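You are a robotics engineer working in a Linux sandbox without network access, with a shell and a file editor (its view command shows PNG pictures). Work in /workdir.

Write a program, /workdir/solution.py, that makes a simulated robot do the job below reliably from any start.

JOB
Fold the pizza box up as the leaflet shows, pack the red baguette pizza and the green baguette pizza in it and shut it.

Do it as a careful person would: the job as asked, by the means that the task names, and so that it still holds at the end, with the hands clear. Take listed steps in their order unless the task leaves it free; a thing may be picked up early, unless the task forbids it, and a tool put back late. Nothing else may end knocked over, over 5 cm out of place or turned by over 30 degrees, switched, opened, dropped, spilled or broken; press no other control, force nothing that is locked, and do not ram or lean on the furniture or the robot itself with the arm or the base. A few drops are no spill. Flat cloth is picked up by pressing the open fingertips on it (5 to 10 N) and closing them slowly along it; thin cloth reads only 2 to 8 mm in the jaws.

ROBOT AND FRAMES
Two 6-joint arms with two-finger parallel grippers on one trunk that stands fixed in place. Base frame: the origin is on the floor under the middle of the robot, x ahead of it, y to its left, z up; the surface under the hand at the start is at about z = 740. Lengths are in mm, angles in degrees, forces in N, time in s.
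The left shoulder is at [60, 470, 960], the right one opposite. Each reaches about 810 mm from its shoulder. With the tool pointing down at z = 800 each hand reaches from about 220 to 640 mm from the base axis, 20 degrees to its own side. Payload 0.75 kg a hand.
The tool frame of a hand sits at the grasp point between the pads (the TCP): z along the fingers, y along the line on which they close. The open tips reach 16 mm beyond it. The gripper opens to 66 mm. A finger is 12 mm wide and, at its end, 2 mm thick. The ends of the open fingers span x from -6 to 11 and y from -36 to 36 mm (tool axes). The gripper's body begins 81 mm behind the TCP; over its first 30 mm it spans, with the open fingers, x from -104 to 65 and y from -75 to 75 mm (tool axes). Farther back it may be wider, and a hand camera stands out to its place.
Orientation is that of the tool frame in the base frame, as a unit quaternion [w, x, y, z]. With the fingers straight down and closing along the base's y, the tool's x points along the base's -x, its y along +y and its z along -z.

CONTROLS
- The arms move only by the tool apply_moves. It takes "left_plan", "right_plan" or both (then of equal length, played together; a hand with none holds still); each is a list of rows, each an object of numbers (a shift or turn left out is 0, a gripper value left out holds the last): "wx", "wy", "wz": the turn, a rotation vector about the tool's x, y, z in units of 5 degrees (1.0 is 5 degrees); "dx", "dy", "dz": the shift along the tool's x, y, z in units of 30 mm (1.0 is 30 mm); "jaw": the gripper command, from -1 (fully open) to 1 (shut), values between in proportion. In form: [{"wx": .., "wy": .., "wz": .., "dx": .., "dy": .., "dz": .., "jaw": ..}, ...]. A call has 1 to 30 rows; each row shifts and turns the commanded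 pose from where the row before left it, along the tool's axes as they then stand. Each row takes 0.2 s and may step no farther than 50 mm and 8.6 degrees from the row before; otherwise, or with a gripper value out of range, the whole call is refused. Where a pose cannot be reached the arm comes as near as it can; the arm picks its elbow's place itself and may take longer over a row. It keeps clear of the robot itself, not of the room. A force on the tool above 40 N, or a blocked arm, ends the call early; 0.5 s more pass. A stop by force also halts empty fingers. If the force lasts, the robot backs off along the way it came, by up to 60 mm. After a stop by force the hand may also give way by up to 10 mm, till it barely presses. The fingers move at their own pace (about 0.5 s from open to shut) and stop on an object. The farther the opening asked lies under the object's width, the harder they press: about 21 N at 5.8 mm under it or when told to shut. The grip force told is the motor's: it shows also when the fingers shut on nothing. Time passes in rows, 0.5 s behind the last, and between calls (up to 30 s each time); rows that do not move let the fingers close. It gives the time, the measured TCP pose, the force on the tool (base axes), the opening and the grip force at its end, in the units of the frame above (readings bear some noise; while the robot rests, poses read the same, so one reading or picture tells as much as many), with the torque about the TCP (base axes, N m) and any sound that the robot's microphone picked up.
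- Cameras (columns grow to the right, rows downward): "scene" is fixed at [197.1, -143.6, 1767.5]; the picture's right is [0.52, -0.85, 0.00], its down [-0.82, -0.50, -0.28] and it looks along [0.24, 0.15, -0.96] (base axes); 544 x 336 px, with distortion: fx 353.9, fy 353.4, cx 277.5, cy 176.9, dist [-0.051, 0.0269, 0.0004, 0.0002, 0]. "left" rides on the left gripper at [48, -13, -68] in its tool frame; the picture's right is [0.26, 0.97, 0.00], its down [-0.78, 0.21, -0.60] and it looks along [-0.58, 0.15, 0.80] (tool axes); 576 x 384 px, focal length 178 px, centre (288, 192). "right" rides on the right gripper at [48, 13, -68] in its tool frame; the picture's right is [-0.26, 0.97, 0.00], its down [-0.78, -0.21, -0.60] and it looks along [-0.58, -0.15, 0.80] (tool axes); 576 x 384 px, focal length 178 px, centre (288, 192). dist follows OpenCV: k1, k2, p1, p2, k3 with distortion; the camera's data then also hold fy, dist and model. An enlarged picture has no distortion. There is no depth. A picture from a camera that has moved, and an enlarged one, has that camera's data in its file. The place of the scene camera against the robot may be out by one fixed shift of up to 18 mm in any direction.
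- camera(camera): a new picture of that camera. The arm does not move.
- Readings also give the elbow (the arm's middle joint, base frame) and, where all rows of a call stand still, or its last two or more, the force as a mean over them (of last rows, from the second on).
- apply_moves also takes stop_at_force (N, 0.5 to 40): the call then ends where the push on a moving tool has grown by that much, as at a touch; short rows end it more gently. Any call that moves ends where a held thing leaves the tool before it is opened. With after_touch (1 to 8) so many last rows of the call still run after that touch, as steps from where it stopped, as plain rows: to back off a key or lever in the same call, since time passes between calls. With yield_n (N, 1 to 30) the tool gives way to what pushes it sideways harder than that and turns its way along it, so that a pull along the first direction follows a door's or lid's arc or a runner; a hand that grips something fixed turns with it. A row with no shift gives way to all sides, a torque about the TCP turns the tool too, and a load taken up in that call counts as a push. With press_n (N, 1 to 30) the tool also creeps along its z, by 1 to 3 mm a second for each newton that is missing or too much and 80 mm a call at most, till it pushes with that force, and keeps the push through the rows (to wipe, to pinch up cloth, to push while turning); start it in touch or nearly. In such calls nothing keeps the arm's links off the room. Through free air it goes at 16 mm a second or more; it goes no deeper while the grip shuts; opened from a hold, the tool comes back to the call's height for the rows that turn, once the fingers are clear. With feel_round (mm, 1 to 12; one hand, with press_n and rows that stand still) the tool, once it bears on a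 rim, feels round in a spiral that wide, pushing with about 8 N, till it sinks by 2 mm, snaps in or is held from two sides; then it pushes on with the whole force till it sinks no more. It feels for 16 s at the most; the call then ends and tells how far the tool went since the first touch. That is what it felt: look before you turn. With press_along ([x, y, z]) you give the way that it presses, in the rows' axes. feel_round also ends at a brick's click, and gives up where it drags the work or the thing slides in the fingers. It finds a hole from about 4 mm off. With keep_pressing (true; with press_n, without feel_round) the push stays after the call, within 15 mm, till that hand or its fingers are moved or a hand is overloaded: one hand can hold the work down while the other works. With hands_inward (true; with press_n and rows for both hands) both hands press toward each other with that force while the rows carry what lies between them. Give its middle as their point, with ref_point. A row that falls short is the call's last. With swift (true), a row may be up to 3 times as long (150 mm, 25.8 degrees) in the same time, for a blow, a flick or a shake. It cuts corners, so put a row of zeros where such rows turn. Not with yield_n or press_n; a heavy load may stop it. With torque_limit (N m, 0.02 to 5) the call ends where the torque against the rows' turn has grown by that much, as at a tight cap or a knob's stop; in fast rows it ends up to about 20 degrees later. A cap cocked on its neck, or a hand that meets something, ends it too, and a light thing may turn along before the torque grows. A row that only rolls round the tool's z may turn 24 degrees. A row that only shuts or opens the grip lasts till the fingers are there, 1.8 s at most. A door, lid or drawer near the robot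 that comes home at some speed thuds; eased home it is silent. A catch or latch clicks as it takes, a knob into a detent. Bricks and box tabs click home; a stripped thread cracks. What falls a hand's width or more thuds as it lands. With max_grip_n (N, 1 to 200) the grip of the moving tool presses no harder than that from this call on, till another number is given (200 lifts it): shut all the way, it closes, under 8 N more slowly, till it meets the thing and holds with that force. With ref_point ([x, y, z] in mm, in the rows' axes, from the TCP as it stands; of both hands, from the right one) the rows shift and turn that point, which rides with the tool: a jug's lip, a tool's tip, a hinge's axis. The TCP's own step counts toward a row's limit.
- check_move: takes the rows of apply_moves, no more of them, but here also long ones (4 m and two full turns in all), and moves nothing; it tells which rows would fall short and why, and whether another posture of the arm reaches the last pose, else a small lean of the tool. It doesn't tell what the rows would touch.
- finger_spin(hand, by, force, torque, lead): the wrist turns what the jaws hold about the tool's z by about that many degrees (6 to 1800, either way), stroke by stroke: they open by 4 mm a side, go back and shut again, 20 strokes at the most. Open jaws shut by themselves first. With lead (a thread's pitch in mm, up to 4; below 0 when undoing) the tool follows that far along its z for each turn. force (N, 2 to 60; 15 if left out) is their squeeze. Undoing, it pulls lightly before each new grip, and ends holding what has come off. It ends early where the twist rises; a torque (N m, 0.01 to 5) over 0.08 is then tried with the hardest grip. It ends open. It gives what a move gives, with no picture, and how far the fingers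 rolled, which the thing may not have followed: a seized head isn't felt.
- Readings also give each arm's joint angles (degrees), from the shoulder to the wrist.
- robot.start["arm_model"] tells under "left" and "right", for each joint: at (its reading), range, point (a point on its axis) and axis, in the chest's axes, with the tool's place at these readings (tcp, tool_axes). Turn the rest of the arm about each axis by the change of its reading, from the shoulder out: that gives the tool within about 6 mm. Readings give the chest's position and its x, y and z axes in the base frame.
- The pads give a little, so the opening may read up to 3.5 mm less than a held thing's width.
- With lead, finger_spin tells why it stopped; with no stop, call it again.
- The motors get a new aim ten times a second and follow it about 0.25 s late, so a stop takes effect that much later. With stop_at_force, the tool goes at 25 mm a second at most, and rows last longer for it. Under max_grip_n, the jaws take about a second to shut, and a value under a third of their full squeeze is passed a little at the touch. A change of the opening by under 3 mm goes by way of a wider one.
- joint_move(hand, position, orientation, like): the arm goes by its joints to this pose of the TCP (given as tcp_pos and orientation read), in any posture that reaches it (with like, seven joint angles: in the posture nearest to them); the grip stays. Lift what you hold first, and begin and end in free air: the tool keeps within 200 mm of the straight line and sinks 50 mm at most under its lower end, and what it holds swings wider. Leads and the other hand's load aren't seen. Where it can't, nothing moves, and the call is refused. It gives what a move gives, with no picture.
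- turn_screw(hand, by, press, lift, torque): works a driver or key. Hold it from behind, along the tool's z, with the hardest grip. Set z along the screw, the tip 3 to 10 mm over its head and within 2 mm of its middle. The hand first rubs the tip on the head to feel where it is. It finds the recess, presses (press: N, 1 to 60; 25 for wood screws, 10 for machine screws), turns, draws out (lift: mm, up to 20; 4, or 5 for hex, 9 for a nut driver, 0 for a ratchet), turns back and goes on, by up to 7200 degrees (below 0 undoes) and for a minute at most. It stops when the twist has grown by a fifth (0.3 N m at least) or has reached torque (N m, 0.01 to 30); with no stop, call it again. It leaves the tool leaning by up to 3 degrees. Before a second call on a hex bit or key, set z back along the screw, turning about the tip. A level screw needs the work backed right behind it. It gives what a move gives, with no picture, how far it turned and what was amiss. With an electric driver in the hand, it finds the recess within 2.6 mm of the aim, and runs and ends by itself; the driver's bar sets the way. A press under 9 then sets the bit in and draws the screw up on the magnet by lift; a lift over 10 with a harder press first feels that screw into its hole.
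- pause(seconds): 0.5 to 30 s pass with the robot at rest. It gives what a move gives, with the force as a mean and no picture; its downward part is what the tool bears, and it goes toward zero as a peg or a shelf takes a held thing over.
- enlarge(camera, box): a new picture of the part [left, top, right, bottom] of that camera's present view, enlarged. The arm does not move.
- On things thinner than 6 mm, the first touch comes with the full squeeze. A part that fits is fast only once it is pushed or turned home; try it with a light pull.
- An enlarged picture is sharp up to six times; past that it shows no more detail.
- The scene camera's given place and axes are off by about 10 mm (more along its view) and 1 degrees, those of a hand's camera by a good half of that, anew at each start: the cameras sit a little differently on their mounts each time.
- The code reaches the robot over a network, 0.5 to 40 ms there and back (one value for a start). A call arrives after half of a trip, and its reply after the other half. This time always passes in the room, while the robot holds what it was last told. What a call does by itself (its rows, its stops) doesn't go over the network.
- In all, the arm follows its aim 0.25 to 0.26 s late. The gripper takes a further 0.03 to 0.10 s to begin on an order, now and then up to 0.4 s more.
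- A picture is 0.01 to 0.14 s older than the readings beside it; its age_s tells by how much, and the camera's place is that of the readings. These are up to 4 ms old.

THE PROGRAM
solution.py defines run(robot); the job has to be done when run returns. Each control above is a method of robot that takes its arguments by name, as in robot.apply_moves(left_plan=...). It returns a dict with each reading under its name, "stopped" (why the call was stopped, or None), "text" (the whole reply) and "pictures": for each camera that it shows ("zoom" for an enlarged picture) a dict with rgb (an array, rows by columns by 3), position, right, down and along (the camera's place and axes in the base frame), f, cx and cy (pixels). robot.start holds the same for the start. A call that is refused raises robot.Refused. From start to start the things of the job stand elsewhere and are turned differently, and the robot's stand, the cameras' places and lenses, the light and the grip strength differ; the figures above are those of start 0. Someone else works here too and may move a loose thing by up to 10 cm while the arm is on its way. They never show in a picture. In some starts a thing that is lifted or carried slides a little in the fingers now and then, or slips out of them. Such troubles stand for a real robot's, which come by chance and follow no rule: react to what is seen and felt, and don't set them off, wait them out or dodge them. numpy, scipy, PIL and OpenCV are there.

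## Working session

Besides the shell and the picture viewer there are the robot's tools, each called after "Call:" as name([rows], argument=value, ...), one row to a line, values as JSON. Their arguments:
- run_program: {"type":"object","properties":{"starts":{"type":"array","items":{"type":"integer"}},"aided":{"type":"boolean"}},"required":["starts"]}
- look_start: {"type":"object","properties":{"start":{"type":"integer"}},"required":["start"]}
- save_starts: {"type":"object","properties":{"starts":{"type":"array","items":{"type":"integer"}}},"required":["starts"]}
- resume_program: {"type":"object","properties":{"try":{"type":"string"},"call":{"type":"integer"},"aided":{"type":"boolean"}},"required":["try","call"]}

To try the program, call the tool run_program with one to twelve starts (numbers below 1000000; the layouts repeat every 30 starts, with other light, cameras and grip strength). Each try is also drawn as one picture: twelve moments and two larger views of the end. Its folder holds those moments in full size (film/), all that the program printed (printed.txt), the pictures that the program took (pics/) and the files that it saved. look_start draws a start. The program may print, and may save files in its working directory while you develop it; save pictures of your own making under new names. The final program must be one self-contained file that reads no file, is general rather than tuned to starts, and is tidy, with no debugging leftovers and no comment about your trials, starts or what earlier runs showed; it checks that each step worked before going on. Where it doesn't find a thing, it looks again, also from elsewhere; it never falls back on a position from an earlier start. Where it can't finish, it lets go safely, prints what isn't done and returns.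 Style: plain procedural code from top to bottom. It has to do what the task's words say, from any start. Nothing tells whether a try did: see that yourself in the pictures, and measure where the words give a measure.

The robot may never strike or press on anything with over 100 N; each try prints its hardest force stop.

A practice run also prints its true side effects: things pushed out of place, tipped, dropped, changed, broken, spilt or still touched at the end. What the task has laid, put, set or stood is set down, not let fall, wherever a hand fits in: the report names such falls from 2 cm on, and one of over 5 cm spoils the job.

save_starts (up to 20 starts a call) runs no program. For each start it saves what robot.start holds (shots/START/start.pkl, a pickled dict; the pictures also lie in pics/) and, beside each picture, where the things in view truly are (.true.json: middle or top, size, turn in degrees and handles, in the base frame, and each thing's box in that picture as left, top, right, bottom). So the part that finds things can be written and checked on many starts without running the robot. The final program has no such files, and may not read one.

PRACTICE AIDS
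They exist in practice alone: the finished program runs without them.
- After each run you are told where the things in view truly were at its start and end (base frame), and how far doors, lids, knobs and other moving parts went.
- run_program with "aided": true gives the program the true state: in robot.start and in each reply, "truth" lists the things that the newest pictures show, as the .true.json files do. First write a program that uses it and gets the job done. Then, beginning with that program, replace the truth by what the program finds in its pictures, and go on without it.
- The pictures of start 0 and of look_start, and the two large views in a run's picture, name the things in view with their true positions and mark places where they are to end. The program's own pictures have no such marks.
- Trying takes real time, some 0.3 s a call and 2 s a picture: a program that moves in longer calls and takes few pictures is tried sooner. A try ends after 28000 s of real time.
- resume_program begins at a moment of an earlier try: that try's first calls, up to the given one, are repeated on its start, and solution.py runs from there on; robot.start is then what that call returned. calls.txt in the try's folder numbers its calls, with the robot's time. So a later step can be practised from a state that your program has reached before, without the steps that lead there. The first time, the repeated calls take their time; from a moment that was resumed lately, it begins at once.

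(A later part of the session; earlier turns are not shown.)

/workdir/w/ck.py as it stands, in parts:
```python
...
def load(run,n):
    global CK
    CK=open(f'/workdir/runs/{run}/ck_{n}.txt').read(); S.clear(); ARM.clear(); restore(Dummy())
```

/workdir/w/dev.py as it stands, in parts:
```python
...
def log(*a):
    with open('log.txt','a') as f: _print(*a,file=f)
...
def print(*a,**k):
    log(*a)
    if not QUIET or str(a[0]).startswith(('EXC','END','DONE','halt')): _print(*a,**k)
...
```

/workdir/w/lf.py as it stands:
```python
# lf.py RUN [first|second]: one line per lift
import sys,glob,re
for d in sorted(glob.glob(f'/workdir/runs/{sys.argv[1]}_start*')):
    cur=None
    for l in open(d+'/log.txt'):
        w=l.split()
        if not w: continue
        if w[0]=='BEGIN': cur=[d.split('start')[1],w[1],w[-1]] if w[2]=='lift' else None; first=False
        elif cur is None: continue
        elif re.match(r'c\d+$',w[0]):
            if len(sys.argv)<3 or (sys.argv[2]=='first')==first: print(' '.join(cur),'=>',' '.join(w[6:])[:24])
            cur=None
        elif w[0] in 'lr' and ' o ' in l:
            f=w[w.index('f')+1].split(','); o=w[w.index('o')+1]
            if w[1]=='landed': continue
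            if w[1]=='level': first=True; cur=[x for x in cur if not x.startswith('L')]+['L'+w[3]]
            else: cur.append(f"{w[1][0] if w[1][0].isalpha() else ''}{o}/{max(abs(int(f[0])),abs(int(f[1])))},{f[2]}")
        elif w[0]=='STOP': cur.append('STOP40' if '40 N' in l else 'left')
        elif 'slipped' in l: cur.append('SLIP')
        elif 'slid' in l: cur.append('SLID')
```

```bash
cd /workdir; cat w/sight.py
```

```text
# ---------------------------------------------------------------- pictures

def develop(camera, raw):
    """A picture with its colour maps, its camera's place as well as it is known, and the balls that block its view."""
    smooth = cv2.GaussianBlur(raw['rgb'].astype(np.float32), (0, 0), 0.7) + 4
    palest = np.median(smooth[smooth[..., 2] >= np.percentile(smooth[..., 2], 96)], 0)
    u, _, vt = np.linalg.svd(np.array([raw['right'], raw['down'], raw['along']], float).T)
    eye = vec(*raw['position']), u @ vt
    if camera in HANDS:
        mount = ARM[camera].setdefault('mount', ride(inverse(read_pose(camera)), eye))
        q = motor_joints(camera)
        body = balls(camera, q + ARM[camera]['offset'], S['reply'][camera + '_opening'])[:FINGERS]
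        pic = dict(raw, hand=camera, joints=q, eye=ride(true_pose(camera), mount), body=body)
    else:
        palest = S.setdefault('palest', palest)
        pic = dict(raw, eye=S.get('view', eye), body=np.concatenate([whole_arm(h, ARM[h]['q']) for h in HANDS]))
    red, green, blue = np.moveaxis(np.float32(smooth / palest), 2, 0)
    return dict(pic, white=blue - 2 * np.maximum(red - blue, 0), hue=np.log(green / np.sqrt(red * blue)), warmth=np.log(red / blue),
                light=np.log(green))


def picture(camera):
    reply = S['robot'].camera(camera=camera)
    seen(reply)
    return develop(camera, reply['pictures'][camera])


def close_up(points, margin):
    """An enlarged picture of the part of the scene that holds the points."""
    whole = develop('scene', S['robot'].start['pictures']['scene'])
    uv, depth = project(whole, whole['eye'], points)
    margin, size = margin * whole['f'] / depth.min(), vec(*whole['rgb'].shape[1::-1])
    box = np.r_[np.clip(uv.min(0) - margin, 0, size - 40), np.clip(uv.max(0) + margin, 40, size)]
    reply = S['robot'].enlarge(camera='scene', box=[int(x) for x in box])
    seen(reply)
    return develop('scene', reply['pictures']['zoom'])


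def seen(reply):
    pass


def project(pic, eye, points):
    """Pixels of the points and their depths."""
    q = (points - eye[0]) @ eye[1]
    depth = np.maximum(q[:, 2], 1e-3)
    x, y = q[:, 0] / depth, q[:, 1] / depth
    if pic.get('dist') is not None:
        k1, k2, p1, p2, k3 = pic['dist']
        r2 = np.minimum(x * x + y * y, 1.5)
        g = 1 + k1 * r2 + k2 * r2 ** 2 + k3 * r2 ** 3
        x, y = x * g + 2 * p1 * x * y + p2 * (r2 + 2 * x * x), y * g + p1 * (r2 + 2 * y * y) + 2 * p2 * x * y
    return np.c_[pic['f'] * x + pic['cx'] - 0.5, pic.get('fy', pic['f']) * y + pic['cy'] - 0.5], q[:, 2]


def hidden(eye, points, body):
    """Which points lie behind the balls."""
    rays, centres = points - eye, body[:, :3] - eye
    rays /= np.linalg.norm(rays, axis=1)[:, None]
    along = np.maximum(rays @ centres.T, 0)
    return ((centres ** 2).sum(1) - along ** 2 < (body[:, 3] + 0.012 * along) ** 2).any(1)


def level_grid(middle, half, step):
    """A square of points on a level plane: rows along x, columns along y."""
    x, y = np.mgrid[-half:half + 1, -half:half + 1] * step
    return middle + np.stack([x, y, 0 * x], 2)


def sample(pic, image, grid):
    """What an image of the picture shows at the grid's points. Not a number where they are out of sight."""
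    points = grid.reshape(-1, 3)
    uv, depth = project(pic, pic['eye'], points)
    uv[(depth < 20) | hidden(pic['eye'][0], points, pic['body'])] = -99
    uv = np.clip(uv, -99, 9999).reshape(*grid.shape[:2], 2).astype(np.float32)
    return cv2.remap(image, uv[..., 0], uv[..., 1], cv2.INTER_LINEAR, borderValue=np.nan)


def search(top, grid, template, turns):
    """How well a template fits a view from above at best, and at which x, y and turn."""
    half, found = len(template) // 2, []
    for yaw in turns:
        turned = cv2.warpAffine(np.float32(template), cv2.getRotationMatrix2D((half, half), float(yaw), 1), template.shape)
        match = cv2.matchTemplate(np.float32(np.nan_to_num(top)), turned, cv2.TM_CCORR)
        i, j = np.unravel_index(match.argmax(), match.shape)
        found.append((match[i, j], *grid[i + half, j + half, :2], yaw))
    return max(found)[0], vec(*max(found)[1:])


# ---------------------------------------------------------------- seeing the box

def make_slab(name):
    """A panel's bounding planes, how squarely each must be seen to look pale, and points and directions on its edges."""
    outline, planes, edges = np.array(PANELS[name][3], float), [(0, 0, 1, CARD, 0), (0, 0, -1, 0, 0.17)], []
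    creases = [PANELS[n][1:3] for n in PANELS if name in (n, PANELS[n][0]) and n != 'base']
    hull = cv2.convexHull(np.float32(outline))[:, 0].astype(float)
    for a, b in zip(hull, np.roll(hull, -1, 0)):
        normal = unit(vec(b[1] - a[1], a[0] - b[0]))
        cut = all(abs(((a + b) / 2 - point) @ out) > 1 for point, out in creases)
        planes.append((*normal, 0, normal @ a, 2 * cut))
    for a, b in zip(outline, np.roll(outline, -1, 0)):
        n = int(np.linalg.norm(b - a) / 7 + 0.5)
        edges += [(*(a + (b - a) * (k + 0.5) / n), z, *unit(b - a), 0) for k in range(n) for z in (0, CARD)]
    return np.array(planes, float), np.array(edges)


SLABS = {name: make_slab(name) for name in PANELS}
FRONT = ('front wall', 'wall top', 'inner wall')
BACK = ('back wall', 'lid', 'flap')
SIDES = ('far side', 'near side')
FRONT_EARS = ('far front ear', 'near front ear')
EARS = ('far back ear', 'near back ear') + FRONT_EARS
WINGS = ('far wing', 'near wing')
HINGES = [(name,) for name in PANELS if name != 'base'] + [FRONT, BACK]


def all_poses(box, fold):
    poses = {'base': box}
    for name, (parent, point, out, _) in list(PANELS.items())[1:]:
        R, point = turn(vec(out[1], -out[0], 0) * fold[name]), vec(*point, CARD / 2)
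        poses[name] = ride(poses[parent], (point - R @ point, R))
    return poses


def cast(eye, rays, poses):
    """Which rays first meet a pale face of the card, and which meet the card at all."""
    nearest, found = np.full(len(rays), np.inf), np.zeros(len(rays), bool)
    rays = rays / np.linalg.norm(rays, axis=1)[:, None]
    for name, (planes, _) in SLABS.items():
        normals = planes[:, :3] @ poses[name][1].T
        slope = normals @ rays.T + 1e-9
        t = (planes[:, 3] - normals @ (eye - poses[name][0]))[:, None] / slope
        entries = np.where(slope < 0, t, 0)
        entry = entries.max(0)
        hit = np.flatnonzero((entry < np.where(slope > 0, t, np.inf).min(0)) & (entry < nearest))
        face = entries[:, hit].argmax(0)
        nearest[hit], found[hit] = entry[hit], -slope[face, hit] > planes[face, 4]
    return found, nearest < np.inf


def borders(pic, box, fold):
    """Where the picture should step from pale card to something else: panels, flat points, pixels, directions."""
    poses, eye = all_poses(box, fold), pic['eye']
    panel = np.concatenate([np.full(len(SLABS[n][1]), k) for k, n in enumerate(PANELS)])
    flat = np.concatenate([SLABS[n][1][:, :3] for n in PANELS])
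    points = np.concatenate([carried(poses[n], SLABS[n][1][:, :3]) for n in PANELS])
    ways = np.concatenate([SLABS[n][1][:, 3:] @ poses[n][1].T for n in PANELS])
    rays = points - eye[0]
    aside = np.cross(rays, ways)
    length = np.linalg.norm(aside, axis=1) / np.linalg.norm(rays, axis=1)
    aside /= (length[:, None] + 1e-9) * pic['f']
    before, behind = cast(eye[0], np.r_[rays - 0.1 * aside, rays + 0.1 * aside], poses)[0].reshape(2, -1)
    aside[behind] *= -1
    k = np.flatnonzero((before != behind) & (length > 0.35))
    before, behind = cast(eye[0], np.r_[rays[k] - 1.2 * aside[k], rays[k] + 1.2 * aside[k]], poses)[0].reshape(2, -1)
    k = k[before & ~behind & ~hidden(eye[0], points[k], pic['body'])]
    uv, depth = project(pic, eye, points[k])
    across = project(pic, eye, points[k] + aside[k])[0] - uv
    inside = (depth > 25) & (uv > 4).all(1) & (uv < vec(*pic['white'].shape[::-1]) - 5).all(1)
    return panel[k][inside], flat[k][inside], uv[inside], across[inside] / np.linalg.norm(across[inside], axis=1)[:, None]


def steps_at(pic, uv, across, radius):
    """How far off the nearest fall in whiteness lies from each pixel, and how clear it is (0 to 1)."""
    s = np.arange(-radius - 1.5, radius + 1.51, 0.5)
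    grid = np.float32(uv[:, None] + s[None, :, None] * across[:, None])
    if not len(uv):
        return np.zeros(0), np.zeros(0)
    white = cv2.remap(pic['white'], grid[..., 0], grid[..., 1], cv2.INTER_LINEAR, borderMode=cv2.BORDER_REPLICATE)
    fall, s, k = white[:, :-4] - white[:, 4:], s[2:-2], np.arange(len(uv))
    peak = (fall[:, 1:-1] >= fall[:, :-2]) & (fall[:, 1:-1] > fall[:, 2:])
    i = (np.minimum(fall[:, 1:-1], 0.25) * peak * (1 - 0.5 * np.abs(s[1:-1]) / radius)).argmax(1) + 1
    a, b, c = fall[k, i - 1], fall[k, i], fall[k, i + 1]
    off = s[i] + np.clip(0.25 * (a - c) / np.minimum(a - 2 * b + c, -1e-6), -0.5, 0.5)
    return off, np.clip(b / 0.12 - 0.4, 0, 1) * peak[k, i - 1]


def support(pic, box, fold, within=1.2):
    """For each expected border point, its panel and how well the picture bears it out (0 to 1)."""
    panel, _, uv, across = borders(pic, box, fold)
    off, clear = steps_at(pic, uv, across, 2 * within)
    return panel, clear * np.exp(-(off / within) ** 2)


def merit(pic, box, fold, within=1.2):
    return (support(pic, box, fold, within)[1] - 0.3).sum()


def fit_box(pic, box, fold, doubt, radii):
    """Draws the box's place and folds to the borders in the picture. Doubt tells how far each fold may be out."""
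    free = [name for name in doubt if doubt[name] > 0]
    first, spread = np.r_[numbers_of(box), [fold[n] for n in free]], vec(30, 30, 8, *[doubt[n] for n in free])
    state = lambda x: (box_pose(x[:3]), {**fold, **dict(zip(free, x[3:]))})
    x = first
    for radius in radii:
        panel, flat, uv, across = borders(pic, *state(x))
        off, clear = steps_at(pic, uv, across, radius)

        def errors(x):
            p, R = (np.array(part)[panel] for part in zip(*all_poses(*state(x)).values()))
            pixels = project(pic, pic['eye'], p + np.einsum('nij,nj->ni', R, flat))[0]
            return ((pixels - uv) * across).sum(1) - off

        slopes = np.array([errors(x + 0.01 * d) - errors(x) for d in np.eye(len(x))]).T / 0.01
        step = np.zeros(len(x))
        for scale in np.geomspace(radius, radius / 4, 4):
            weight = clear / (1 + ((slopes @ step - off) / scale) ** 2) / (2 * scale) ** 2
            step = np.linalg.solve(slopes.T * weight @ slopes + np.diag(spread ** -2), slopes.T @ (weight * off) - (x - first) / spread ** 2)
        x = x + step
    return state(x)


def box_dots(fold=None):
    return np.concatenate([carried(pose, DOTS[name]) for name, pose in all_poses(S['box'], fold or S['fold']).items()])


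def shadow_of_box(pic, grid):
    """The cells of a grid that the box covers in the picture."""
    met = cast(pic['eye'][0], grid.reshape(-1, 3) - pic['eye'][0], all_poses(S['box'], S['fold']))[1]
    return np.uint8(met.reshape(grid.shape[:2]))


def grown(mask, cells):
    return cv2.dilate(np.uint8(mask), cv2.getStructuringElement(cv2.MORPH_ELLIPSE, (2 * cells + 1, 2 * cells + 1)))


def spot_box(pic, reach, most):
    """Roughly where the box's pale shape lies, within some reach and turn of where it was."""
    half = int(np.linalg.norm(box_dots() - S['box'][0], axis=1).max() / 4) + 12
    inside = shadow_of_box(pic, level_grid(S['box'][0], half, 4)).astype(int)
    template = 0.3 * inside + (grown(1 - inside, 6) & inside) - (grown(inside, 6) - inside)
    grid = level_grid(S['box'][0], half + reach // 4, 4)
    top = np.clip((sample(pic, pic['white'], grid) - 0.45) / 0.15, -1, 1)
    return box_pose(search(top, grid, template, np.arange(-most, most + 1, 3))[1] + (0, 0, box_numbers()[2]))


def follow_box(pic, beliefs, worked, trust):
    """The box's place and folds that explain the picture best. The first belief is trusted more than others."""
    hoped = beliefs[0][1]
    doubt = {name: 10 if name in worked else 3 if angle > 2 else 0.5 for name, angle in hoped.items() if name != 'base'}
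    worth = lambda state, within=1.2: merit(pic, *state, within) - sum(
        (trust if name in worked else 20) * min(1, ((state[1][name] - hoped[name]) / 22) ** 2)
        + 100 * (state[1][name] < (-60 if name in EARS else -3)) for name in doubt)
    best = max((fit_box(pic, *belief, doubt, (6, 4, 2.5, 2)) for belief in beliefs), key=worth)
    for names in HINGES if borne_out(pic, *best) > 0.35 else ():
        panel, borne = support(pic, *best, 2)
        borne = borne[np.isin(panel, [list(PANELS).index(n) for n in family(names[0])])]
        if (len(borne) > 5 and borne.mean() < 0.55) or (len(names) == 1 and names[0] in worked):
            spread = np.arange(40 * len(names) ** 2)[:, None] * vec(0.618034, 0.754878, 0.569840)[:len(names)] % 1
            guesses = [(best[0], {**best[1], **dict(zip(names, 165 * part - 45 if names[0] in EARS else 120 * part))}) for part in spread]
            guesses.sort(key=lambda state: -worth(state, 1 + len(names)))
            loose = {**doubt, **dict.fromkeys(names, 10)}
            best = max([best] + [fit_box(pic, *guess, loose, (6, 4, 2)) for guess in guesses[:3 * len(names)]], key=worth)
    return best


def borne_out(pic, box, fold):
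    borne = support(pic, box, fold, 1.5)[1]
    return borne.sum() / max(len(borne), 40)


# ---------------------------------------------------------------- seeing the pizzas and the rest of the table

SAUCE = 15          # heights over a pizza's underside
FLANK = 10
BOARD = 12
PIZZAS = ('red', 'green')


def spot_pizza(pic, name, middle, reach, step, turns):
    """How well the pizza's oval of sauce is seen (about 0.5 at best), and its frame if it lies at the middle's height."""
    half = int(84 / step)
    x, y, _ = np.moveaxis(level_grid(np.zeros(3), half, step), 2, 0)
    oval = lambda more, x=x, y=y: np.abs(x / (16 + more)) ** 3 + np.abs(y / (63 + more)) ** 3 < 1
    template = np.mean([oval(more) * 2 for more in (-1, 1, 3, 5, 7)], 0) - oval(19)
    grid = level_grid(middle + UP * SAUCE, half + int(reach / step), step)
    hue, warmth, light = (sample(pic, pic[key], grid) for key in ('hue', 'warmth', 'light'))
    hue -= np.nanmedian(np.r_[hue.ravel(), 0])
    sauce = np.clip((-hue - 0.1) / 0.1 if name == 'red' else (hue - 0.3 * np.maximum(warmth - 0.15, 0) - 0.04) / 0.07, 0, 1)
    too_thick = 1 - grown(np.nan_to_num(sauce) < 0.3, int(24 / step))
    sauce[grown(too_thick, int(27 / step)) > 0] = 0
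    for _ in range(5):
        match, place = search(sauce, grid, template, turns)
        pizza = vec(*place[:2], middle[2]), rot_z(place[2])
        across, along, _ = np.moveaxis((grid - pizza[0]) @ pizza[1], 2, 0)
        near, spine = oval(10, across, along), (np.abs(across) < 6) & (np.abs(along) < 50)
        topping = (sauce < 0.7) & (warmth > 0.15) & (light > np.median(np.r_[light[near & (sauce > 0.7)], 0]) + 0.06)
        if topping[spine].mean() > 0.2 and np.isnan(sauce[near]).mean() < 0.15:
            return match / oval(0).sum(), pizza
        sauce[near] *= 0
    return 0, pizza


def survey(pic):
    """Notes the table's near edge, the outlines of low things, balls for the tall things behind, and the pizzas."""
    grid = level_grid(vec(480, 130, TABLE), 100, 6)[45:155]
    white, hue, warmth, light = (sample(pic, pic[key], grid) for key in ('white', 'hue', 'warmth', 'light'))
    x = grid[..., 0]
    known = np.isfinite(hue) & (grown(shadow_of_box(pic, grid), 2) == 0)
    wood = known & (warmth > 0.15) & (white < 0.5)
    bare = known & (np.abs(hue - np.median(hue[wood])) < 0.07) & (np.abs(warmth - np.median(warmth[wood])) < 0.11)
    bare &= light > median_filter(np.where(bare, light, np.median(light[bare])), 19) - 0.3
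    first = bare.argmax(0)
    S['edge'] = np.median(x[first, 0][(first > 0) & known[first - 1, np.arange(len(first))] & (x[first, 0] < 330)])
    filled = cv2.morphologyEx(np.uint8(known & ~bare & (x > S['edge'] + 15)), cv2.MORPH_OPEN, np.ones((3, 3))) > 0
    tall = cv2.morphologyEx(np.uint8(filled & (x > 500) & (warmth < 0.15)), cv2.MORPH_OPEN, np.ones((11, 11))) > 0
    S['clutter'] = grid[filled & (grown(~filled, 2) > 0)][:, :2]
    feet = grid[tall.argmax(0), np.arange(len(first))][tall.any(0)][::4]
    S['things'] = np.reshape([(x + 30 + 0.58 * z, y, TABLE + z, 30) for x, y, _ in feet for z in range(0, 270, 35)], (-1, 4))
    for name in set(PIZZAS) - set(S['packed']):
        match, pizza = spot_pizza(pic, name, vec(430, 0, TABLE + BOARD), 480, 3, range(0, 180, 9))
        if match > 0.2:
            S['pizzas'][name] = pizza


def rest_places(h):
    """Postures at the hand's own side, those first that hide least of the table's middle from the scene camera."""
    eye = develop('scene', S['robot'].start['pictures']['scene'])['eye'][0]
    points, found = level_grid(vec(420, 120, TABLE), 15, 30)[9:22].reshape(-1, 3), []
    for x, y, z in product((270, 330, 400), (400, 470, 540, 620), (1000, 1080)):
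        q, margin = joints_for(h, (vec(x, -y * SIGN[h], z), axes(-UP, vec(0, 1, 0))), np.zeros(6))
        if margin > 10:
            found.append((hidden(eye, points, whole_arm(h, q)).sum() + y / 25 + z / 25, q))
    return [q for _, q in sorted(found, key=lambda entry: entry[0])]


def look(before, trust):
    """Parks the hands and finds the box's place and folds anew. They may also still be as they were before."""
    folds, found = [S['fold'], before], []
    worked = [name for name in PANELS if abs(before[name] - S['fold'][name]) > 1]
    for reach in (0, 160, 260):
        if reach > 200:
            for h in HANDS:
                ARM[h]['park'] = next(q for q in rest_places(h) if np.abs(q - ARM[h]['park']).max() > 20)
        park()
        if reach:
            S['box'] = spot_box(picture('scene'), reach, 60)
        pic = close_up(np.concatenate([box_dots(fold) for fold in folds]), 40)
        state = follow_box(pic, list(product((S['box'], spot_box(pic, 40, 9)), folds)), worked, trust)
        found.append((borne_out(pic, *state), state))
        share, state = max(found, key=lambda entry: entry[0])
        if share > (0.55 if reach else 0.72):
            S['box'] = state[0]
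            S['fold'].update({n: a for n, a in state[1].items() if n in worked or abs(a - S['fold'][n]) > 7})
            S['share'] = share
            return
    raise Trouble('the box is not to be seen')


def check_unmoved():
    """Makes sure that the box still lies where it was seen."""
    pic, fold = close_up(box_dots(), 60), S['fold']
    box = fit_box(pic, S['box'], fold, {}, (5, 3, 2))[0]
    if borne_out(pic, box, fold) < 0.6:
        box = max(box, fit_box(pic, spot_box(pic, 120, 30), fold, {}, (8, 5, 3, 2))[0], key=lambda box: merit(pic, box, fold))
    S['check'] = borne_out(pic, S['box'], fold), borne_out(pic, box, fold), numbers_of(box) - box_numbers()
    if np.abs(numbers_of(box) - box_numbers()).max() > 3 and merit(pic, box, fold) > merit(pic, S['box'], fold) + 15:
        raise Trouble('the box has been moved')


def find_pizza(name):
    """Looks for a pizza with the scene camera, and failing that with a hand's camera from over the table."""
    for h, y in ((None, 0), ('right', -280), ('right', -60), ('left', 120), ('left', 340)):
        if h:
            travel(h, joints_for(h, (vec(330, y, 1030), axes(-UP, vec(0, 1, 0))))[0], 66)
        match, pizza = spot_pizza(picture(h or 'scene'), name, vec(430, 0, TABLE + BOARD), 480, 3, range(0, 180, 9))
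        park()
        if not h and match > 0.15:
            middle = vec(*pizza[0][:2], TABLE + (CARD if np.abs(in_box(pizza[0])).max() < 90 else BOARD))
            match, pizza = spot_pizza(close_up(middle[None], 110), name, middle, 24, 1, numbers_of(pizza)[2] + np.arange(-12, 13))
        S['match'] = match
        if match > 0.25:
            S['pizzas'][name] = pizza
            return
    raise Trouble(f'the {name} pizza is not to be seen')


# ---------------------------------------------------------------- calibration

def misfit(pic, eye, match):
    points, pixels, across = match
    return ((project(pic, eye, points)[0] - pixels) * across).sum(1)


def match_blank(pic, box):
    """Fits the camera's pose to the flat blank. Gives that pose in the box frame and the borders that agree."""
    start, x = ride(inverse(box), pic['eye']), np.zeros(6)
    for radius in (20, 14, 9, 6, 4, 2.5, 2.5):
        _, flat, uv, across = borders(pic, ride(pic['eye'], inverse(nudged(start, x))), S['fold'])
        off, clear = steps_at(pic, uv, across, radius)
        match = tuple(part[clear > 0.5] for part in (flat, uv + across * off[:, None], across))
        x = least_squares(lambda x: np.r_[misfit(pic, nudged(start, x), match) * 8 / radius, x[:3] / 10, x[3:] / 2],
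                          x, loss='cauchy').x
    good = np.abs(misfit(pic, nudged(start, x), match)) < 1
    return nudged(start, x), tuple(part[good] for part in match)


def viewpoints(h, count):
    """Postures, as unlike each other as can be, from which the hand's camera sees much of the blank's edge."""
    rng, pic = np.random.default_rng(0), S['robot'].start['pictures'][h]
    edge, options = carried(S['box'], [(u, v, 0) for u, v in mirrored(HALF_OUTLINE)]), []
    for _ in range(4000):
        z = rot_z(rng.uniform(0, 360)) @ rot_y(rng.uniform(0, 50)) @ -UP
        pose = (vec(rng.uniform(260, 500), S['box'][0][1] + rng.uniform(-220, 220), rng.uniform(830, 950)),
                axes(z, rot_z(rng.uniform(0, 360))[:, 0]))
        corners, eye = carried(pose, list(product((-104, 65), (-75, 75), [-81]))), ride(pose, ARM[h]['mount'])
        if corners[:, 2].min() < 850 or corners[:, 0].max() > 570 or corners[:, 0].min() < 200 or eye[1][2, 2] > -0.65:
            continue
        q, margin = joints_for(h, pose, np.zeros(6))
        uv, depth = project(pic, eye, edge)
        free = (depth > 50) & (np.abs(uv[:, 0] - 288) < 280) & (uv[:, 1] > 5)
        free &= (uv[:, 1] < 130) | ((np.abs(uv[:, 0] - 288) < 60) & (uv[:, 1] < 380))
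        if margin > 10 and abs(q[3]) < 80 and q[4] > 20 and abs(q[5]) < 150 and free.mean() > 0.3:
            options.append(q)
    weight = vec(2, 1, 1, 1.5, 1.5, 0.6)
    chosen = options[:1]
    while len(chosen) < min(count, len(options)):
        chosen.append(max(options, key=lambda q: min(np.linalg.norm((q - c) * weight) for c in chosen)))
    return sorted(chosen, key=lambda q: q[5] * SIGN[h])


def adjust(pictures):
    """Joint offsets, shoulder places, camera mounts and the blank's pose that explain all the pictures."""
    first = box_numbers()
    spread = np.r_[30, 30, 10, np.tile([1.5] * 3 + [2.5] * 3 + [3] * 3 + [6] * 3 + [0.6] * 3, 2)]

    def parts(x, h):
        y = x[3 + 15 * HANDS.index(h):][:15]
        return y[:6], shoulder(h) + y[6:9], nudged(ARM[h]['mount'], y[9:])

    def errors(x, pic):
        offset, root, mount = parts(x, pic['hand'])
        eye = ride(chain(root, pic['joints'] + offset), mount)
        return misfit(pic, ride(inverse(box_pose(first + x[:3])), eye), pic['match'])

    x = np.zeros(len(spread))
    for softness in (4, 0.7):
        x = least_squares(lambda x: np.concatenate([errors(x, p) / softness for p in pictures] + [3 * x / spread]),
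                          x, loss='soft_l1', x_scale=spread, max_nfev=15).x
    return {h: parts(x, h) for h in HANDS}, box_pose(first + x[:3]), [np.median(np.abs(errors(x, p))) for p in pictures]


def view_of_blank():
    """Finds the flat blank with the scene camera. Gives the camera's pose in the box frame."""
    S['box'] = spot_box(picture('scene'), 220, 60)
    pic = close_up(box_dots(), 30)
    eye, match = match_blank(pic, S['box'])
    S['box'] = fit_box(pic, S['box'], S['fold'], {}, (8, 5, 3))[0]
    if len(match[0]) < 150:
        raise Trouble('the blank is not to be seen')
    return eye


def calibrate():
    """Shows the flat blank to both hands' cameras from many postures, and learns the arms' and the cameras' errors."""
    for h in HANDS:
        develop(h, S['robot'].start['pictures'][h])
        ARM[h]['park'] = rest_places(h)[0]
    go(**{h: swing(h, ARM[h]['park'], opening=66) for h in HANDS})
    view_of_blank()
    survey(picture('scene'))
    for _ in range(3):
        pictures, before = [], box_numbers()
        for h in HANDS:
            for q in viewpoints(h, 9):
                travel(h, q, 66)
                pic = picture(h)
                pic['match'] = match_blank(pic, spot_box(pic, 70, 9))[1]
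                pictures += [pic] if len(pic['match'][0]) > 60 else []
            park(h)
        eye = view_of_blank()
        if np.abs(box_numbers() - before).max() > 2 or min(sum(p['hand'] == h for p in pictures) for h in HANDS) < 4:
            continue
        arms, box, errors = adjust(pictures)
        S['calibration'] = len(pictures), np.median(errors), max(errors), numbers_of(box)
        if np.median(errors) < 0.7:
            S['box'], S['view'] = box, ride(box, eye)
            for h in HANDS:
                ARM[h]['offset'], ARM[h]['root'], ARM[h]['mount'] = arms[h]
                ARM[h]['q'] = ARM[h]['park'] = ARM[h]['q'] + ARM[h]['offset']
            survey(picture('scene'))
            return
    raise Trouble('the arms cannot be calibrated')
```

```bash
cd /workdir; cat w/dev.py; cat w/mock.py; cat w/ed.py w/ck.py w/mk2.sh w/e0.py; cat w/sm.py
```

```text
# ================================================================ DEV ONLY
import pickle, os, base64, zlib, traceback
np.set_printoptions(precision=1,suppress=True,linewidth=200)
TRUE={'near side':'left side','far side':'right side','near front ear':'left front ear','far front ear':'right front ear','near back ear':'left back ear','far back ear':'right back ear','front wall':'front wall','wall top':'wall top','inner wall':'inner wall','back wall':'back wall','lid':'lid','near wing':'left lid wing','far wing':'right lid wing','flap':'lid flap'}
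SHORT=dict(zip(TRUE,'ns fs nfe ffe nbe fbe F T I B lid nw fw flap'.split()))
D={'calls':0,'watch':0}
import time
class Counted:
    def __init__(s,r): s.r=r; s.start=dict(r.start); s.Refused=r.Refused
    def __getattr__(s,n):
        f=getattr(s.r,n)
        def g(**k):
            t=time.time(); D['calls']+=1; r=f(**k); D['time']=r.get('time_s',D.get('time'))
            e=D.setdefault('timing',{}).setdefault(n,[0,0]); e[0]+=1; e[1]+=time.time()-t; return r
        return g
def seen(reply):
    if 'truth' in reply:
        t=reply['truth']; t=t['things'] if isinstance(t,dict) else t
        D.setdefault('T',{}).update({x['name']:x for x in t}); D['fresh']={x['name'] for x in t}
_note=note
def note(r):
    _note(r); seen(r)
    D.setdefault('log',[]).append(({h:(ARM[h]['q'],ARM[h]['push'],ARM[h]['tip'],ARM[h]['sent']) for h in ARM if 'sent' in ARM[h]},{k:v for k,v in r.items() if k not in ('pictures','truth')},S.get('box')))
    for l in r['text'].split('\n'):
        if not l.startswith(('left_','right_','time_s','chest')) and l.strip() and any(w in l for w in ('short','sound','click','hear','thud')): say('TEXT',l[:120])
    if r['stopped']: say('STOP',D['calls'],r['stopped'][:90].replace('stopped in ','').replace('the force on the tool passed its limit','40 N').split(';')[0])
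def fb(h): return (force(h)@S['box'][1]).round(0).astype(int).tolist()
def tb(h): return in_box(tip_now(h))
def zoom(at=None,size=240):
    sc=D.get('sc') or S['robot'].camera(camera='scene')['pictures']['scene']; D['sc']={k:v for k,v in sc.items() if k!='rgb'}
    eye=(vec(*sc['position']),np.array([sc['right'],sc['down'],sc['along']]).T); at=box_point(0,60,20) if at is None else at
    c,d=project(sc,eye,at[None]); c=c[0]; w=size*sc['f']/d[0]*1.6
    r=S['robot'].enlarge(camera='scene',box=[int(x) for x in (max(0,c[0]-w),max(0,c[1]-w*.62),min(544,c[0]+w),min(336,c[1]+w*.62))]); seen(r); return r
def truth_text(changed=False):
    if 'T' not in D: return ''
    T=D['T']; b=T.get('pizza box',{}); o=[]; last=D.setdefault('shown',{})
    for n,t in TRUE.items():
        k='pizza box '+t
        if k in T and (abs(T[k]['now']-last.get(n,0))>1.5 if changed else abs(T[k]['now'])>1.5): o.append(f"{SHORT[n]}={T[k]['now']:.0f}{'' if k in D['fresh'] else '?'}"); last[n]=T[k]['now']
    return ('' if changed else f"{[int(x) for x in b.get('centre',[])]} {b.get('yaw')} ")+(f"t{b.get('tilt')} " if b.get('tilt') else '')+' '.join(o)
def ints(x): return ','.join(str(int(round(v))) for v in x)
def watch(h,tag=''):
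    if D.get('op') in ZOOM: zoom(tip_now(h),170)
    seen(S['reply'])
    e=in_box(wanted(h)[0])-in_box(true_pose(h)[0])
    log(' ',h[0],tag if isinstance(tag,str) else round(tag),ints(tb(h)),'e',ints(e),'f',ints(fb(h)),'o',ints((S['reply'][h+'_opening'],S['reply'][h+'_finger_force'])),truth_text(True))
def true_box():
    T=D['T']; b=T['pizza box']; a=[];w=[]
    for n in ('front wall','back wall','near side','far side'):
        k='pizza box '+TRUE[n]
        if k in D['fresh'] and k in T:
            x=T[k]['axis']; d=PANELS[n][2]; a.append(np.degrees(np.arctan2(x[1],x[0])-np.arctan2(-d[0],d[1])))
            p=np.array(T[k]['pivot'][:2])-b['centre'][:2]; a.append(np.degrees(np.arctan2(p[1],p[0])-np.arctan2(d[1],d[0])))
    y=b['yaw']+np.mean([0]+[(x-b['yaw']+180)%360-180 for x in a])
    return vec(b['centre'][0],b['centre'][1],y)
ZOOM=(); STOP_AT=None
def log(*a):
    with open('log.txt','a') as f: _print(*a,file=f)
_print=print
QUIET=True
def print(*a,**k):
    log(*a)
    if not QUIET or str(a[0]).startswith(('EXC','END','DONE','halt')): _print(*a,**k)
def say(*a): print('  ',*a)
def report():
    last=D.setdefault('last',{}); o=' '.join(f'{SHORT[n]}={a:.0f}' for n,a in S['fold'].items() if abs(a-last.get(n,0))>3.5)
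    last.update({n:a for n,a in S['fold'].items() if abs(a-last.get(n,0))>3.5}); e=''
    if 'T' in D and 'pizza box' in D['T']:
        d=box_numbers()-true_box(); D.setdefault('delta',d*(1,1,0)); d=d-D['delta']
        bad=[f"{SHORT[n]}:{D['T']['pizza box '+t]['now']:.0f}/{S['fold'][n]:.0f}" for n,t in TRUE.items() if 'pizza box '+t in D['fresh'] and abs(D['T']['pizza box '+t]['now']-S['fold'][n])>4.5]
        if np.abs(d).max()>2.2: bad.append(f'pose {d}')
        if bad: e=' !'+' '.join(bad)
        log('TRUE',truth_text())
    return f"{ints(box_numbers())} q{S.get('share',0)*100:.0f} {o}{e}"
_attempt=attempt
def attempt(plan,step,*d):
    checkpoint(); c=D['calls']; D['op']=step.__name__; tag=[step.__name__.split('_')[-1]]+[SHORT.get(x,x) if isinstance(x,str) else '' for x in d[:1]]
    log('BEGIN',c,*tag)
    def planned(*d):
        e=plan(*d); h=e[1][0] if isinstance(e[1][0],str) else e[1][1][0]; tag.append(f'{h[0]}{e[0]:.0f}'); return e
    try: ok=_attempt(planned,step,*d)
    finally:
        if 'check' in S: log('check',S.pop('check'))
        print(f'c{c}',*tag,report(),flush=True)
        if step is pack: say('z',S.get('z'),'m%.2f'%S.get('match',0),[numbers_of(p) for p in S['packed'].values()])
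    D['ops']=D.get('ops',0)+1
    if STOP_AT and STOP_AT(): raise SystemExit
    return ok
def checkpoint():
    st={'pictures':{k:dict(v,rgb=v['rgb'].shape) for k,v in S['robot'].start['pictures'].items()}}
    s={k:v for k,v in S.items() if k!='robot'}; s['reply']={k:v for k,v in S['reply'].items() if k not in ('pictures','truth')}
    st=(s,ARM,{k:v for k,v in D.items() if k!='log'},st)
    open(f"ck_{D['calls']}.txt",'w').write(base64.b64encode(zlib.compress(pickle.dumps(st))).decode())
def restore(robot):
    s,a,d,st=pickle.loads(zlib.decompress(base64.b64decode(CK))); S.update(tried=[],squeeze=18); S.update(s,robot=robot); ARM.update(a); D.update(d); D['ops']=0
    for v in st['pictures'].values(): v['rgb']=np.zeros(v['rgb'],np.uint8)
    robot.start=st
_all_packed=all_packed
def all_packed():
    r=_all_packed(); log('PIZZAS',{n:ints(numbers_of(p)) for n,p in S['packed'].items()},{n:ints(numbers_of(p)) for n,p in S['pizzas'].items()},
        [(n[:3],ints(t['centre']),ints(in_box(vec(*t['centre']))),round(t['yaw'])) for n,t in D.get('T',{}).items() if 'baguette' in n and 'centre' in t]); return r
def first(): pass
def run(robot):
    robot=Counted(robot); t0=time.time()
    try:
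        if CK: restore(robot); first()
        else: begin(robot); seen(robot.start); D['stage']=0
        for D['stage'] in range(D['stage'],len(STAGES)):
            STAGES[D['stage']][1]()
            if D['stage']==0: c=S['calibration']; print('cal',c[0],'%.2f %.2f'%c[1:3],ints(c[3]),'edge',S['edge'],list(S['pizzas']),'%.0fs'%(time.time()-t0))
        print('DONE')
    except SystemExit: checkpoint(); print('halt',D['calls'])
    except Exception as e:
        print('EXC',repr(e),[(f.name,f.lineno) for f in traceback.extract_tb(e.__traceback__)][1:])
        try: zoom(); print(truth_text())
        except Exception: pass
    finally:
        pickle.dump(D.get('log'),open('log.pkl','wb')); log(D.get('timing'))
        print('END %.0fs'%(time.time()-t0),'cpu %.0f'%time.process_time(),'sim',D.get('time'),'calls',D['calls'])
# runs the whole job on a kinematic mock: mock.py s ...
import pickle,time,sys,json,os
os.makedirs('/tmp/mock%d'%os.getpid(),exist_ok=True); os.chdir('/tmp/mock%d'%os.getpid())
exec(''.join(open(f'/workdir/w/{f}.py').read() for f in 'core model sight steps job dev'.split())); CK=''; QUIET=False
class Mock:
    class Refused(Exception): pass
    def __init__(s,st):
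        s.start=st; S['reply']=st; s.pose={h:read_pose(h) for h in HANDS}; s.q={h:read_joints(h) for h in HANDS}; s.o=dict.fromkeys(HANDS,66.)
    def reply(s):
        r=dict(text='click click' if D.get('op')=='fold_wall' else '',stopped=None,time_s=0)
        for h in HANDS:
            x,y,z,w=Rotation.from_matrix(s.pose[h][1]).as_quat(); q=s.q[h]; g=SIGN[h]
            r.update({h+'_tcp_pos':s.pose[h][0],h+'_orientation':[w,x,y,z],h+'_joint angles':[g*q[0],q[1],0,q[2],g*q[3],q[4],g*q[5]],h+'_opening':s.o[h],h+'_finger_force':17,h+'_ft_force':-ARM.get(h,{}).get('push',np.zeros(3)),h+'_wrist_torque':[0,0,0]})
        return r
    def joint_move(s,hand,position,orientation,like):
        w,x,y,z=orientation; s.pose[hand]=vec(*position),Rotation.from_quat([x,y,z,w]).as_matrix(); return s.reply()
    def pause(s,seconds): return s.reply()
    def apply_moves(s,**k):
        json.dumps(k)
        for h in HANDS:
            rows=k.get(h+'_plan',[]); assert len(rows)<=30
            for r in rows:
                s.pose[h]=ride(s.pose[h],(vec(r['dx'],r['dy'],r['dz'])*30,turn(vec(r['wx'],r['wy'],r['wz'])*5)))
                s.q[h],m=solve_chain(shoulder(h),s.pose[h],s.q[h])
                if m<-3: say('SHORT',D.get('op'),h,round(m))
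                if 'jaw' in r: s.o[h]=max((1-r['jaw'])*33,{'lift':length_of(D['name']) if D.get('op')=='lift' else 0,'pack':42}.get(D.get('op'),2.5) if D.get('op') else 0)
        return s.reply()
def give(h,q,push): return np.zeros(6)
def calibrate():
    for h in HANDS: ARM[h]['park']=rest_places(h)[0]
    t=json.load(open(f'/workdir/shots/{START}/pics/000_scene.true.json')); t=t['things'] if isinstance(t,dict) else t; T={x['name']:x for x in t}
    pic=develop('scene',S['robot'].start['pictures']['scene']); S['box']=spot_box(pic,220,60)
    eye,m=match_blank(pic,S['box']); b=T['pizza box']; S['box']=box_pose((*b['centre'][:2],b['yaw'])); pic['eye']=ride(S['box'],eye)
    S['packed']={'red':0,'green':0}; _survey(pic); S['packed']={}
    a,b=T['red baguette pizza'],T['green baguette pizza']; b=T.get('serving board',dict(centre=np.add(a['centre'],b['centre'])/2,yaw=a['yaw'])); P=box_pose((*b['centre'][:2],b['yaw']))
    ring=[(x,y,0) for x in np.linspace(-70,70,24) for y in (-95,95)]+[(x,y,0) for x in (-70,70) for y in np.linspace(-95,95,32)]
    S['clutter']=np.r_[S['clutter'][S['clutter'][:,1]>S['box'][0][1]+200],carried(P,ring)[:,:2]]
    for n in PIZZAS: t=T[n+' baguette pizza']; S['pizzas'][n]=(vec(*t['centre'][:2],752),rot_z(t['yaw']))
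    go(**{h: swing(h, ARM[h]['park'], opening=66) for h in HANDS}); S['calibration']=0,0,0,box_numbers()
STAGES[0]=('',calibrate); _survey=survey
survey=picture=find_pizza=inspect_pizza=check_unmoved=lambda *a:0
def look(*a): park()
def find_pizza(n):
    if n not in S['pizzas']: S['pizzas'][n]=ride(S['box'],D['pk'][n])
_ap=all_packed
def all_packed():
    D['pk']=dict(S['packed']); return _ap()
_a2=attempt
def attempt(plan,step,*d):
    D['name']=d[0] if d else ''; ok=_a2(plan,step,*d); D['op']=None; return ok
checkpoint=lambda:0
OUT=[]
def _print(*a,file=None,**k):
    if not file: OUT.append(' '.join(map(str,a)))
for START in map(int,sys.argv[1:]):
    S.clear(); ARM.clear(); D.clear(); D.update(calls=0); OUT[:]=[]; t=time.process_time()
    run(Mock(pickle.load(open(f'/workdir/shots/{START}/start.pkl','rb'))))
    o=[]
    for l in OUT:
        w=l.split()
        if re.match(r'c\d+ ',l):
            m=re.search(r' ([lr]-?\d+) (\S+) q',l)
            if w[1]=='drag': o.append('>'+(m[2] if m else '?'))
            elif not m or int(m[1][1:])<5: o.append(''.join(w[1:3]) +':'+(m[1] if m else 'X'))
        elif not l.startswith('   z') and (not o or o[-1]!='['+l.strip()+']'): o.append('['+l.strip()+']')
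    sys.stdout.write(f"{START} "+' '.join(o)[:900]+' %.0fs\n'%(time.process_time()-t)); sys.stdout.flush()
class Ed:
    def __init__(s,f): s.p=f'/workdir/w/{f}.py'; s.s=open(s.p).read()
    def rep(s,a,b):
        assert s.s.count(a)==1,(s.s.count(a),a); s.s=s.s.replace(a,b); s.save()
    def cut(s,a,b,new):
        i=s.s.index(a); j=s.s.index(b,i); s.s=s.s[:i]+new+s.s[j:]; s.save()
    def save(s): open(s.p,'w').write(s.s)
# exec(open('/workdir/w/ck.py').read()); load('086_start0',782): offline state of a checkpoint
import os,time
os.makedirs('/tmp/ckd',exist_ok=True); os.chdir('/tmp/ckd')
exec(''.join(open(f'/workdir/w/{f}.py').read() for f in 'core model sight steps job dev'.split())); QUIET=False
class Dummy:
    class Refused(Exception): pass
def load(run,n):
    global CK
    CK=open(f'/workdir/runs/{run}/ck_{n}.txt').read(); S.clear(); ARM.clear(); restore(Dummy())
#!/bin/bash
# mk2.sh [runs/X/ck_N.txt] files...
cd /workdir
CK=""; if [[ $1 == *ck_* ]]; then CK=$(cat $1); shift; fi
(cat w/core.py w/model.py w/sight.py w/steps.py; cat w/job.py 2>/dev/null; cat w/dev.py; echo "CK='$CK'"; cat "$@") > solution.py; python3 -m py_compile solution.py
STOP_AT=lambda: D['ops']>70
# sm.py RUN [starts]: one short line per attempt
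import sys,glob,re
for d in sorted(glob.glob(f'/workdir/runs/{sys.argv[1]}_*')):
    if len(sys.argv)>2 and d.split('start')[-1] not in sys.argv[2:]: continue
    o=[]
    for l in open(d+'/log.txt'):
        l=l.rstrip()
        if re.match(r'c\d+ ',l): o.append(re.sub(r' +',' ',re.sub(r' -?\d+,-?\d+,-?\d+ q(9\d|8[5-9])| -?\d+,-?\d+,-?\d+(?= q)','',l) if ' drag' not in l else re.sub(r' q\d+','',l)))
        elif l.startswith(('   STOP','BEGIN','TRUE','check','  l ','  r ','{','cal')): pass
        else: o.append('['+l.strip().replace('the arm stopped: stopped in','').replace('the force on the tool passed its limit','F')[:70 if not l.startswith('EXC') else 300]+']')
    print(d.split('/')[-1],' | '.join(o))
```

```bash
cd /workdir; python3 w/lf.py 087 second | cut -c1-210 | head -40; grep -h "^{" runs/087_start2/log.txt; grep -h "^END" runs/087_start*/log.txt
```

```text
0 97 fs g53,13/8,18 50,16/5,14 50,15/6,15 49,15/3,14 49,14/3,23 => fs=35
0 264 ns => 
0 266 ns => 
0 268 ns => 
0 270 ns => 
1 80 fs g58,12/9,13 55,8/3,10 50,12/6,13 49,11/5,14 => 
1 96 fs g45,14/8,16 45,13/7,13 45,15/4,16 44,14/2,14 => fs=34
1 151 ns g54,18/10,22 50,17/6,19 50,18/5,19 50,16/5,18 48,16/6,17 => ns=33
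1 468 fw g43,17/8,15 41,16/8,14 41,16/5,16 41,17/2,22 41,16/1,25 => fw=36
1 501 fw g25,6/1,16 SLID => 
1 514 fw g24,8/5,18 SLID => 
1 527 fw g24,8/2,19 SLID => 
1 540 fw g24,5/2,19 SLID => 
1 553 fw g22,6/3,19 SLID => 
1 566 fw g21,5/2,20 SLID => !fw:41/36
1 579 fw g21,6/4,20 SLID => !fw:41/36
1 592 fw g17,7/6,22 SLID => !fw:43/36
1 605 fw g18,5/3,16 SLID => !fw:43/36
10 167 fs g59,12/7,13 50,12/3,9 50,12/4,16 50,11/3,18 50,12/3,21 => fs=30
10 246 ns g49,19/8,21 49,18/7,21 48,16/5,20 48,18/5,19 47,16/5,20 => ns=36
2 80 fs g50,17/8,16 50,16/9,16 49,16/4,18 49,16/4,18 49,15/2,23 => fs=34
2 145 ns g53,17/10,23 50,15/4,17 49,17/7,19 49,15/4,17 48,16/6,16 => ns=34
2 450 fw g42,17/6,14 42,16/7,17 42,17/5,18 41,17/4,20 40,15/3,25 => fw=37
2 504 nw g49,16/6,21 42,17/6,18 41,16/7,19 41,15/4,16 41,15/6,17 => nw=35
2 554 flap g48,18/7,20 42,15/6,16 41,17/7,19 42,17/5,19 41,15/4,18 => flap=34
21 65 ns STOP40 => 
21 80 ns g49,19/10,20 49,19/9,23 48,18/6,22 48,18/5,21 48,16/6,19 => ns=31
21 98 ns g24,6/3,12 SLID => !ns:38/31
21 111 ns g22,4/1,12 SLID => !ns:38/31
21 124 ns g23,4/1,13 SLID => ns=39
22 65 fs g58,14/9,16 50,14/4,16 49,15/7,15 49,14/2,17 49,14/3,23 => fs=33
22 129 ns g52,15/7,19 50,16/6,15 50,15/5,15 50,15/6,18 49,14/5,17 => ns=28
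22 146 ns g42,15/7,19 42,14/6,17 42,14/3,16 41,13/5,16 40,14/4,14 => ns=48
22 469 fw g42,18/8,15 41,17/8,15 41,16/6,16 41,15/6,18 40,19/2,26 => fw=38
22 519 nw g50,16/6,20 42,14/4,14 42,15/8,24 42,13/5,16 41,13/4,18 => nw=34
22 570 flap g49,17/6,19 42,18/5,18 41,17/6,21 42,16/5,18 39,18/5,19 => flap=35
3 84 fs STOP40 => 
3 100 fs g50,18/6,16 50,16/6,17 49,16/5,19 49,16/4,26 49,18/3,23 => fs=35
3 157 ns g57,17/5,21 50,19/5,17 50,18/6,19 49,17/5,19 49,18/4,20 => ns=32
4 66 fs g50,16/7,14 50,19/6,13 49,19/5,16 49,17/3,24 48,16/2,23 => nw=7 fs=35 !nw:-0/7
{'joint_move': [20, 25.267130374908447], 'apply_moves': [652, 1407.973931312561], 'camera': [58, 71.58120274543762], 'enlarge': [94, 92.8226420879364], 'pause': [25, 187.07833671569824]}
END 769s cpu 173 sim 490.2 calls 273
END 1485s cpu 137 sim 1205.7 calls 620
END 740s cpu 56 sim 652.8 calls 337
END 2061s cpu 229 sim 1655.4 calls 849
END 288s cpu 30 sim 253.9 calls 144
END 2181s cpu 234 sim 1729.2 calls 906
END 1162s cpu 126 sim 959.3 calls 465
END 642s cpu 55 sim 570.0 calls 303
END 2243s cpu 178 sim 1879.3 calls 992
END 2447s cpu 353 sim 1998.0 calls 963
END 2220s cpu 262 sim 1720.5 calls 912
END 1126s cpu 118 sim 962.4 calls 470
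```

```bash
cd /workdir; cat > /tmp/sing.py <<'E'
import pickle,glob,numpy as np
tot=0
for d in sorted(glob.glob('/workdir/runs/087_*')):
    L=pickle.load(open(d+'/log.pkl','rb')); n=0; bad=[]
    for i,((a,r,_),(b,s,_)) in enumerate(zip(L,L[1:])):
        for h in a:
            if h in b and a[h][0][4]*b[h][0][4]<0:
                n+=1; j=s[h+'_joint angles']; g=1 if h=='right' else -1
                q=np.array([g*j[0],j[1],j[3],g*j[4],j[5],g*j[6]]); e=np.abs(q-b[h][0]).max()
                bad.append((round(a[h][0][4]),round(b[h][0][4]),round(e),round(s['time_s']-r['time_s'],1)))
    print(d[-8:],n,bad)
E
python3 /tmp/sing.py
```

```text
7_start0 0 []
7_start1 2 [(79, -11, 3, 6.7), (-37, 55, 2, 6.7)]
_start10 0 []
7_start2 2 [(79, -10, 4, 6.6), (-35, 55, 4, 6.6)]
_start21 0 []
_start22 4 [(81, -9, 3, 6.6), (-38, 54, 2, 6.8), (78, -9, 2, 40.8), (-50, 17, 1, 7.2)]
7_start3 3 [(79, -20, 5, 5.3), (-69, 36, 38, 4.8), (36, -2, 4, 1.1)]
7_start4 0 []
7_start5 4 [(80, -13, 2, 6.7), (-39, 55, 1, 6.7), (81, -1, 5, 13.2), (-51, 14, 9, 6.7)]
7_start6 4 [(77, -20, 2, 6.6), (-51, 48, 2, 6.6), (76, -8, 5, 14.8), (-48, 20, 2, 6.7)]
7_start8 2 [(81, -12, 2, 6.8), (-26, 69, 3, 6.6)]
7_start9 3 [(78, -9, 8, 11.8), (-54, 36, 37, 4.2), (36, -2, 6, 0.8)]
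```

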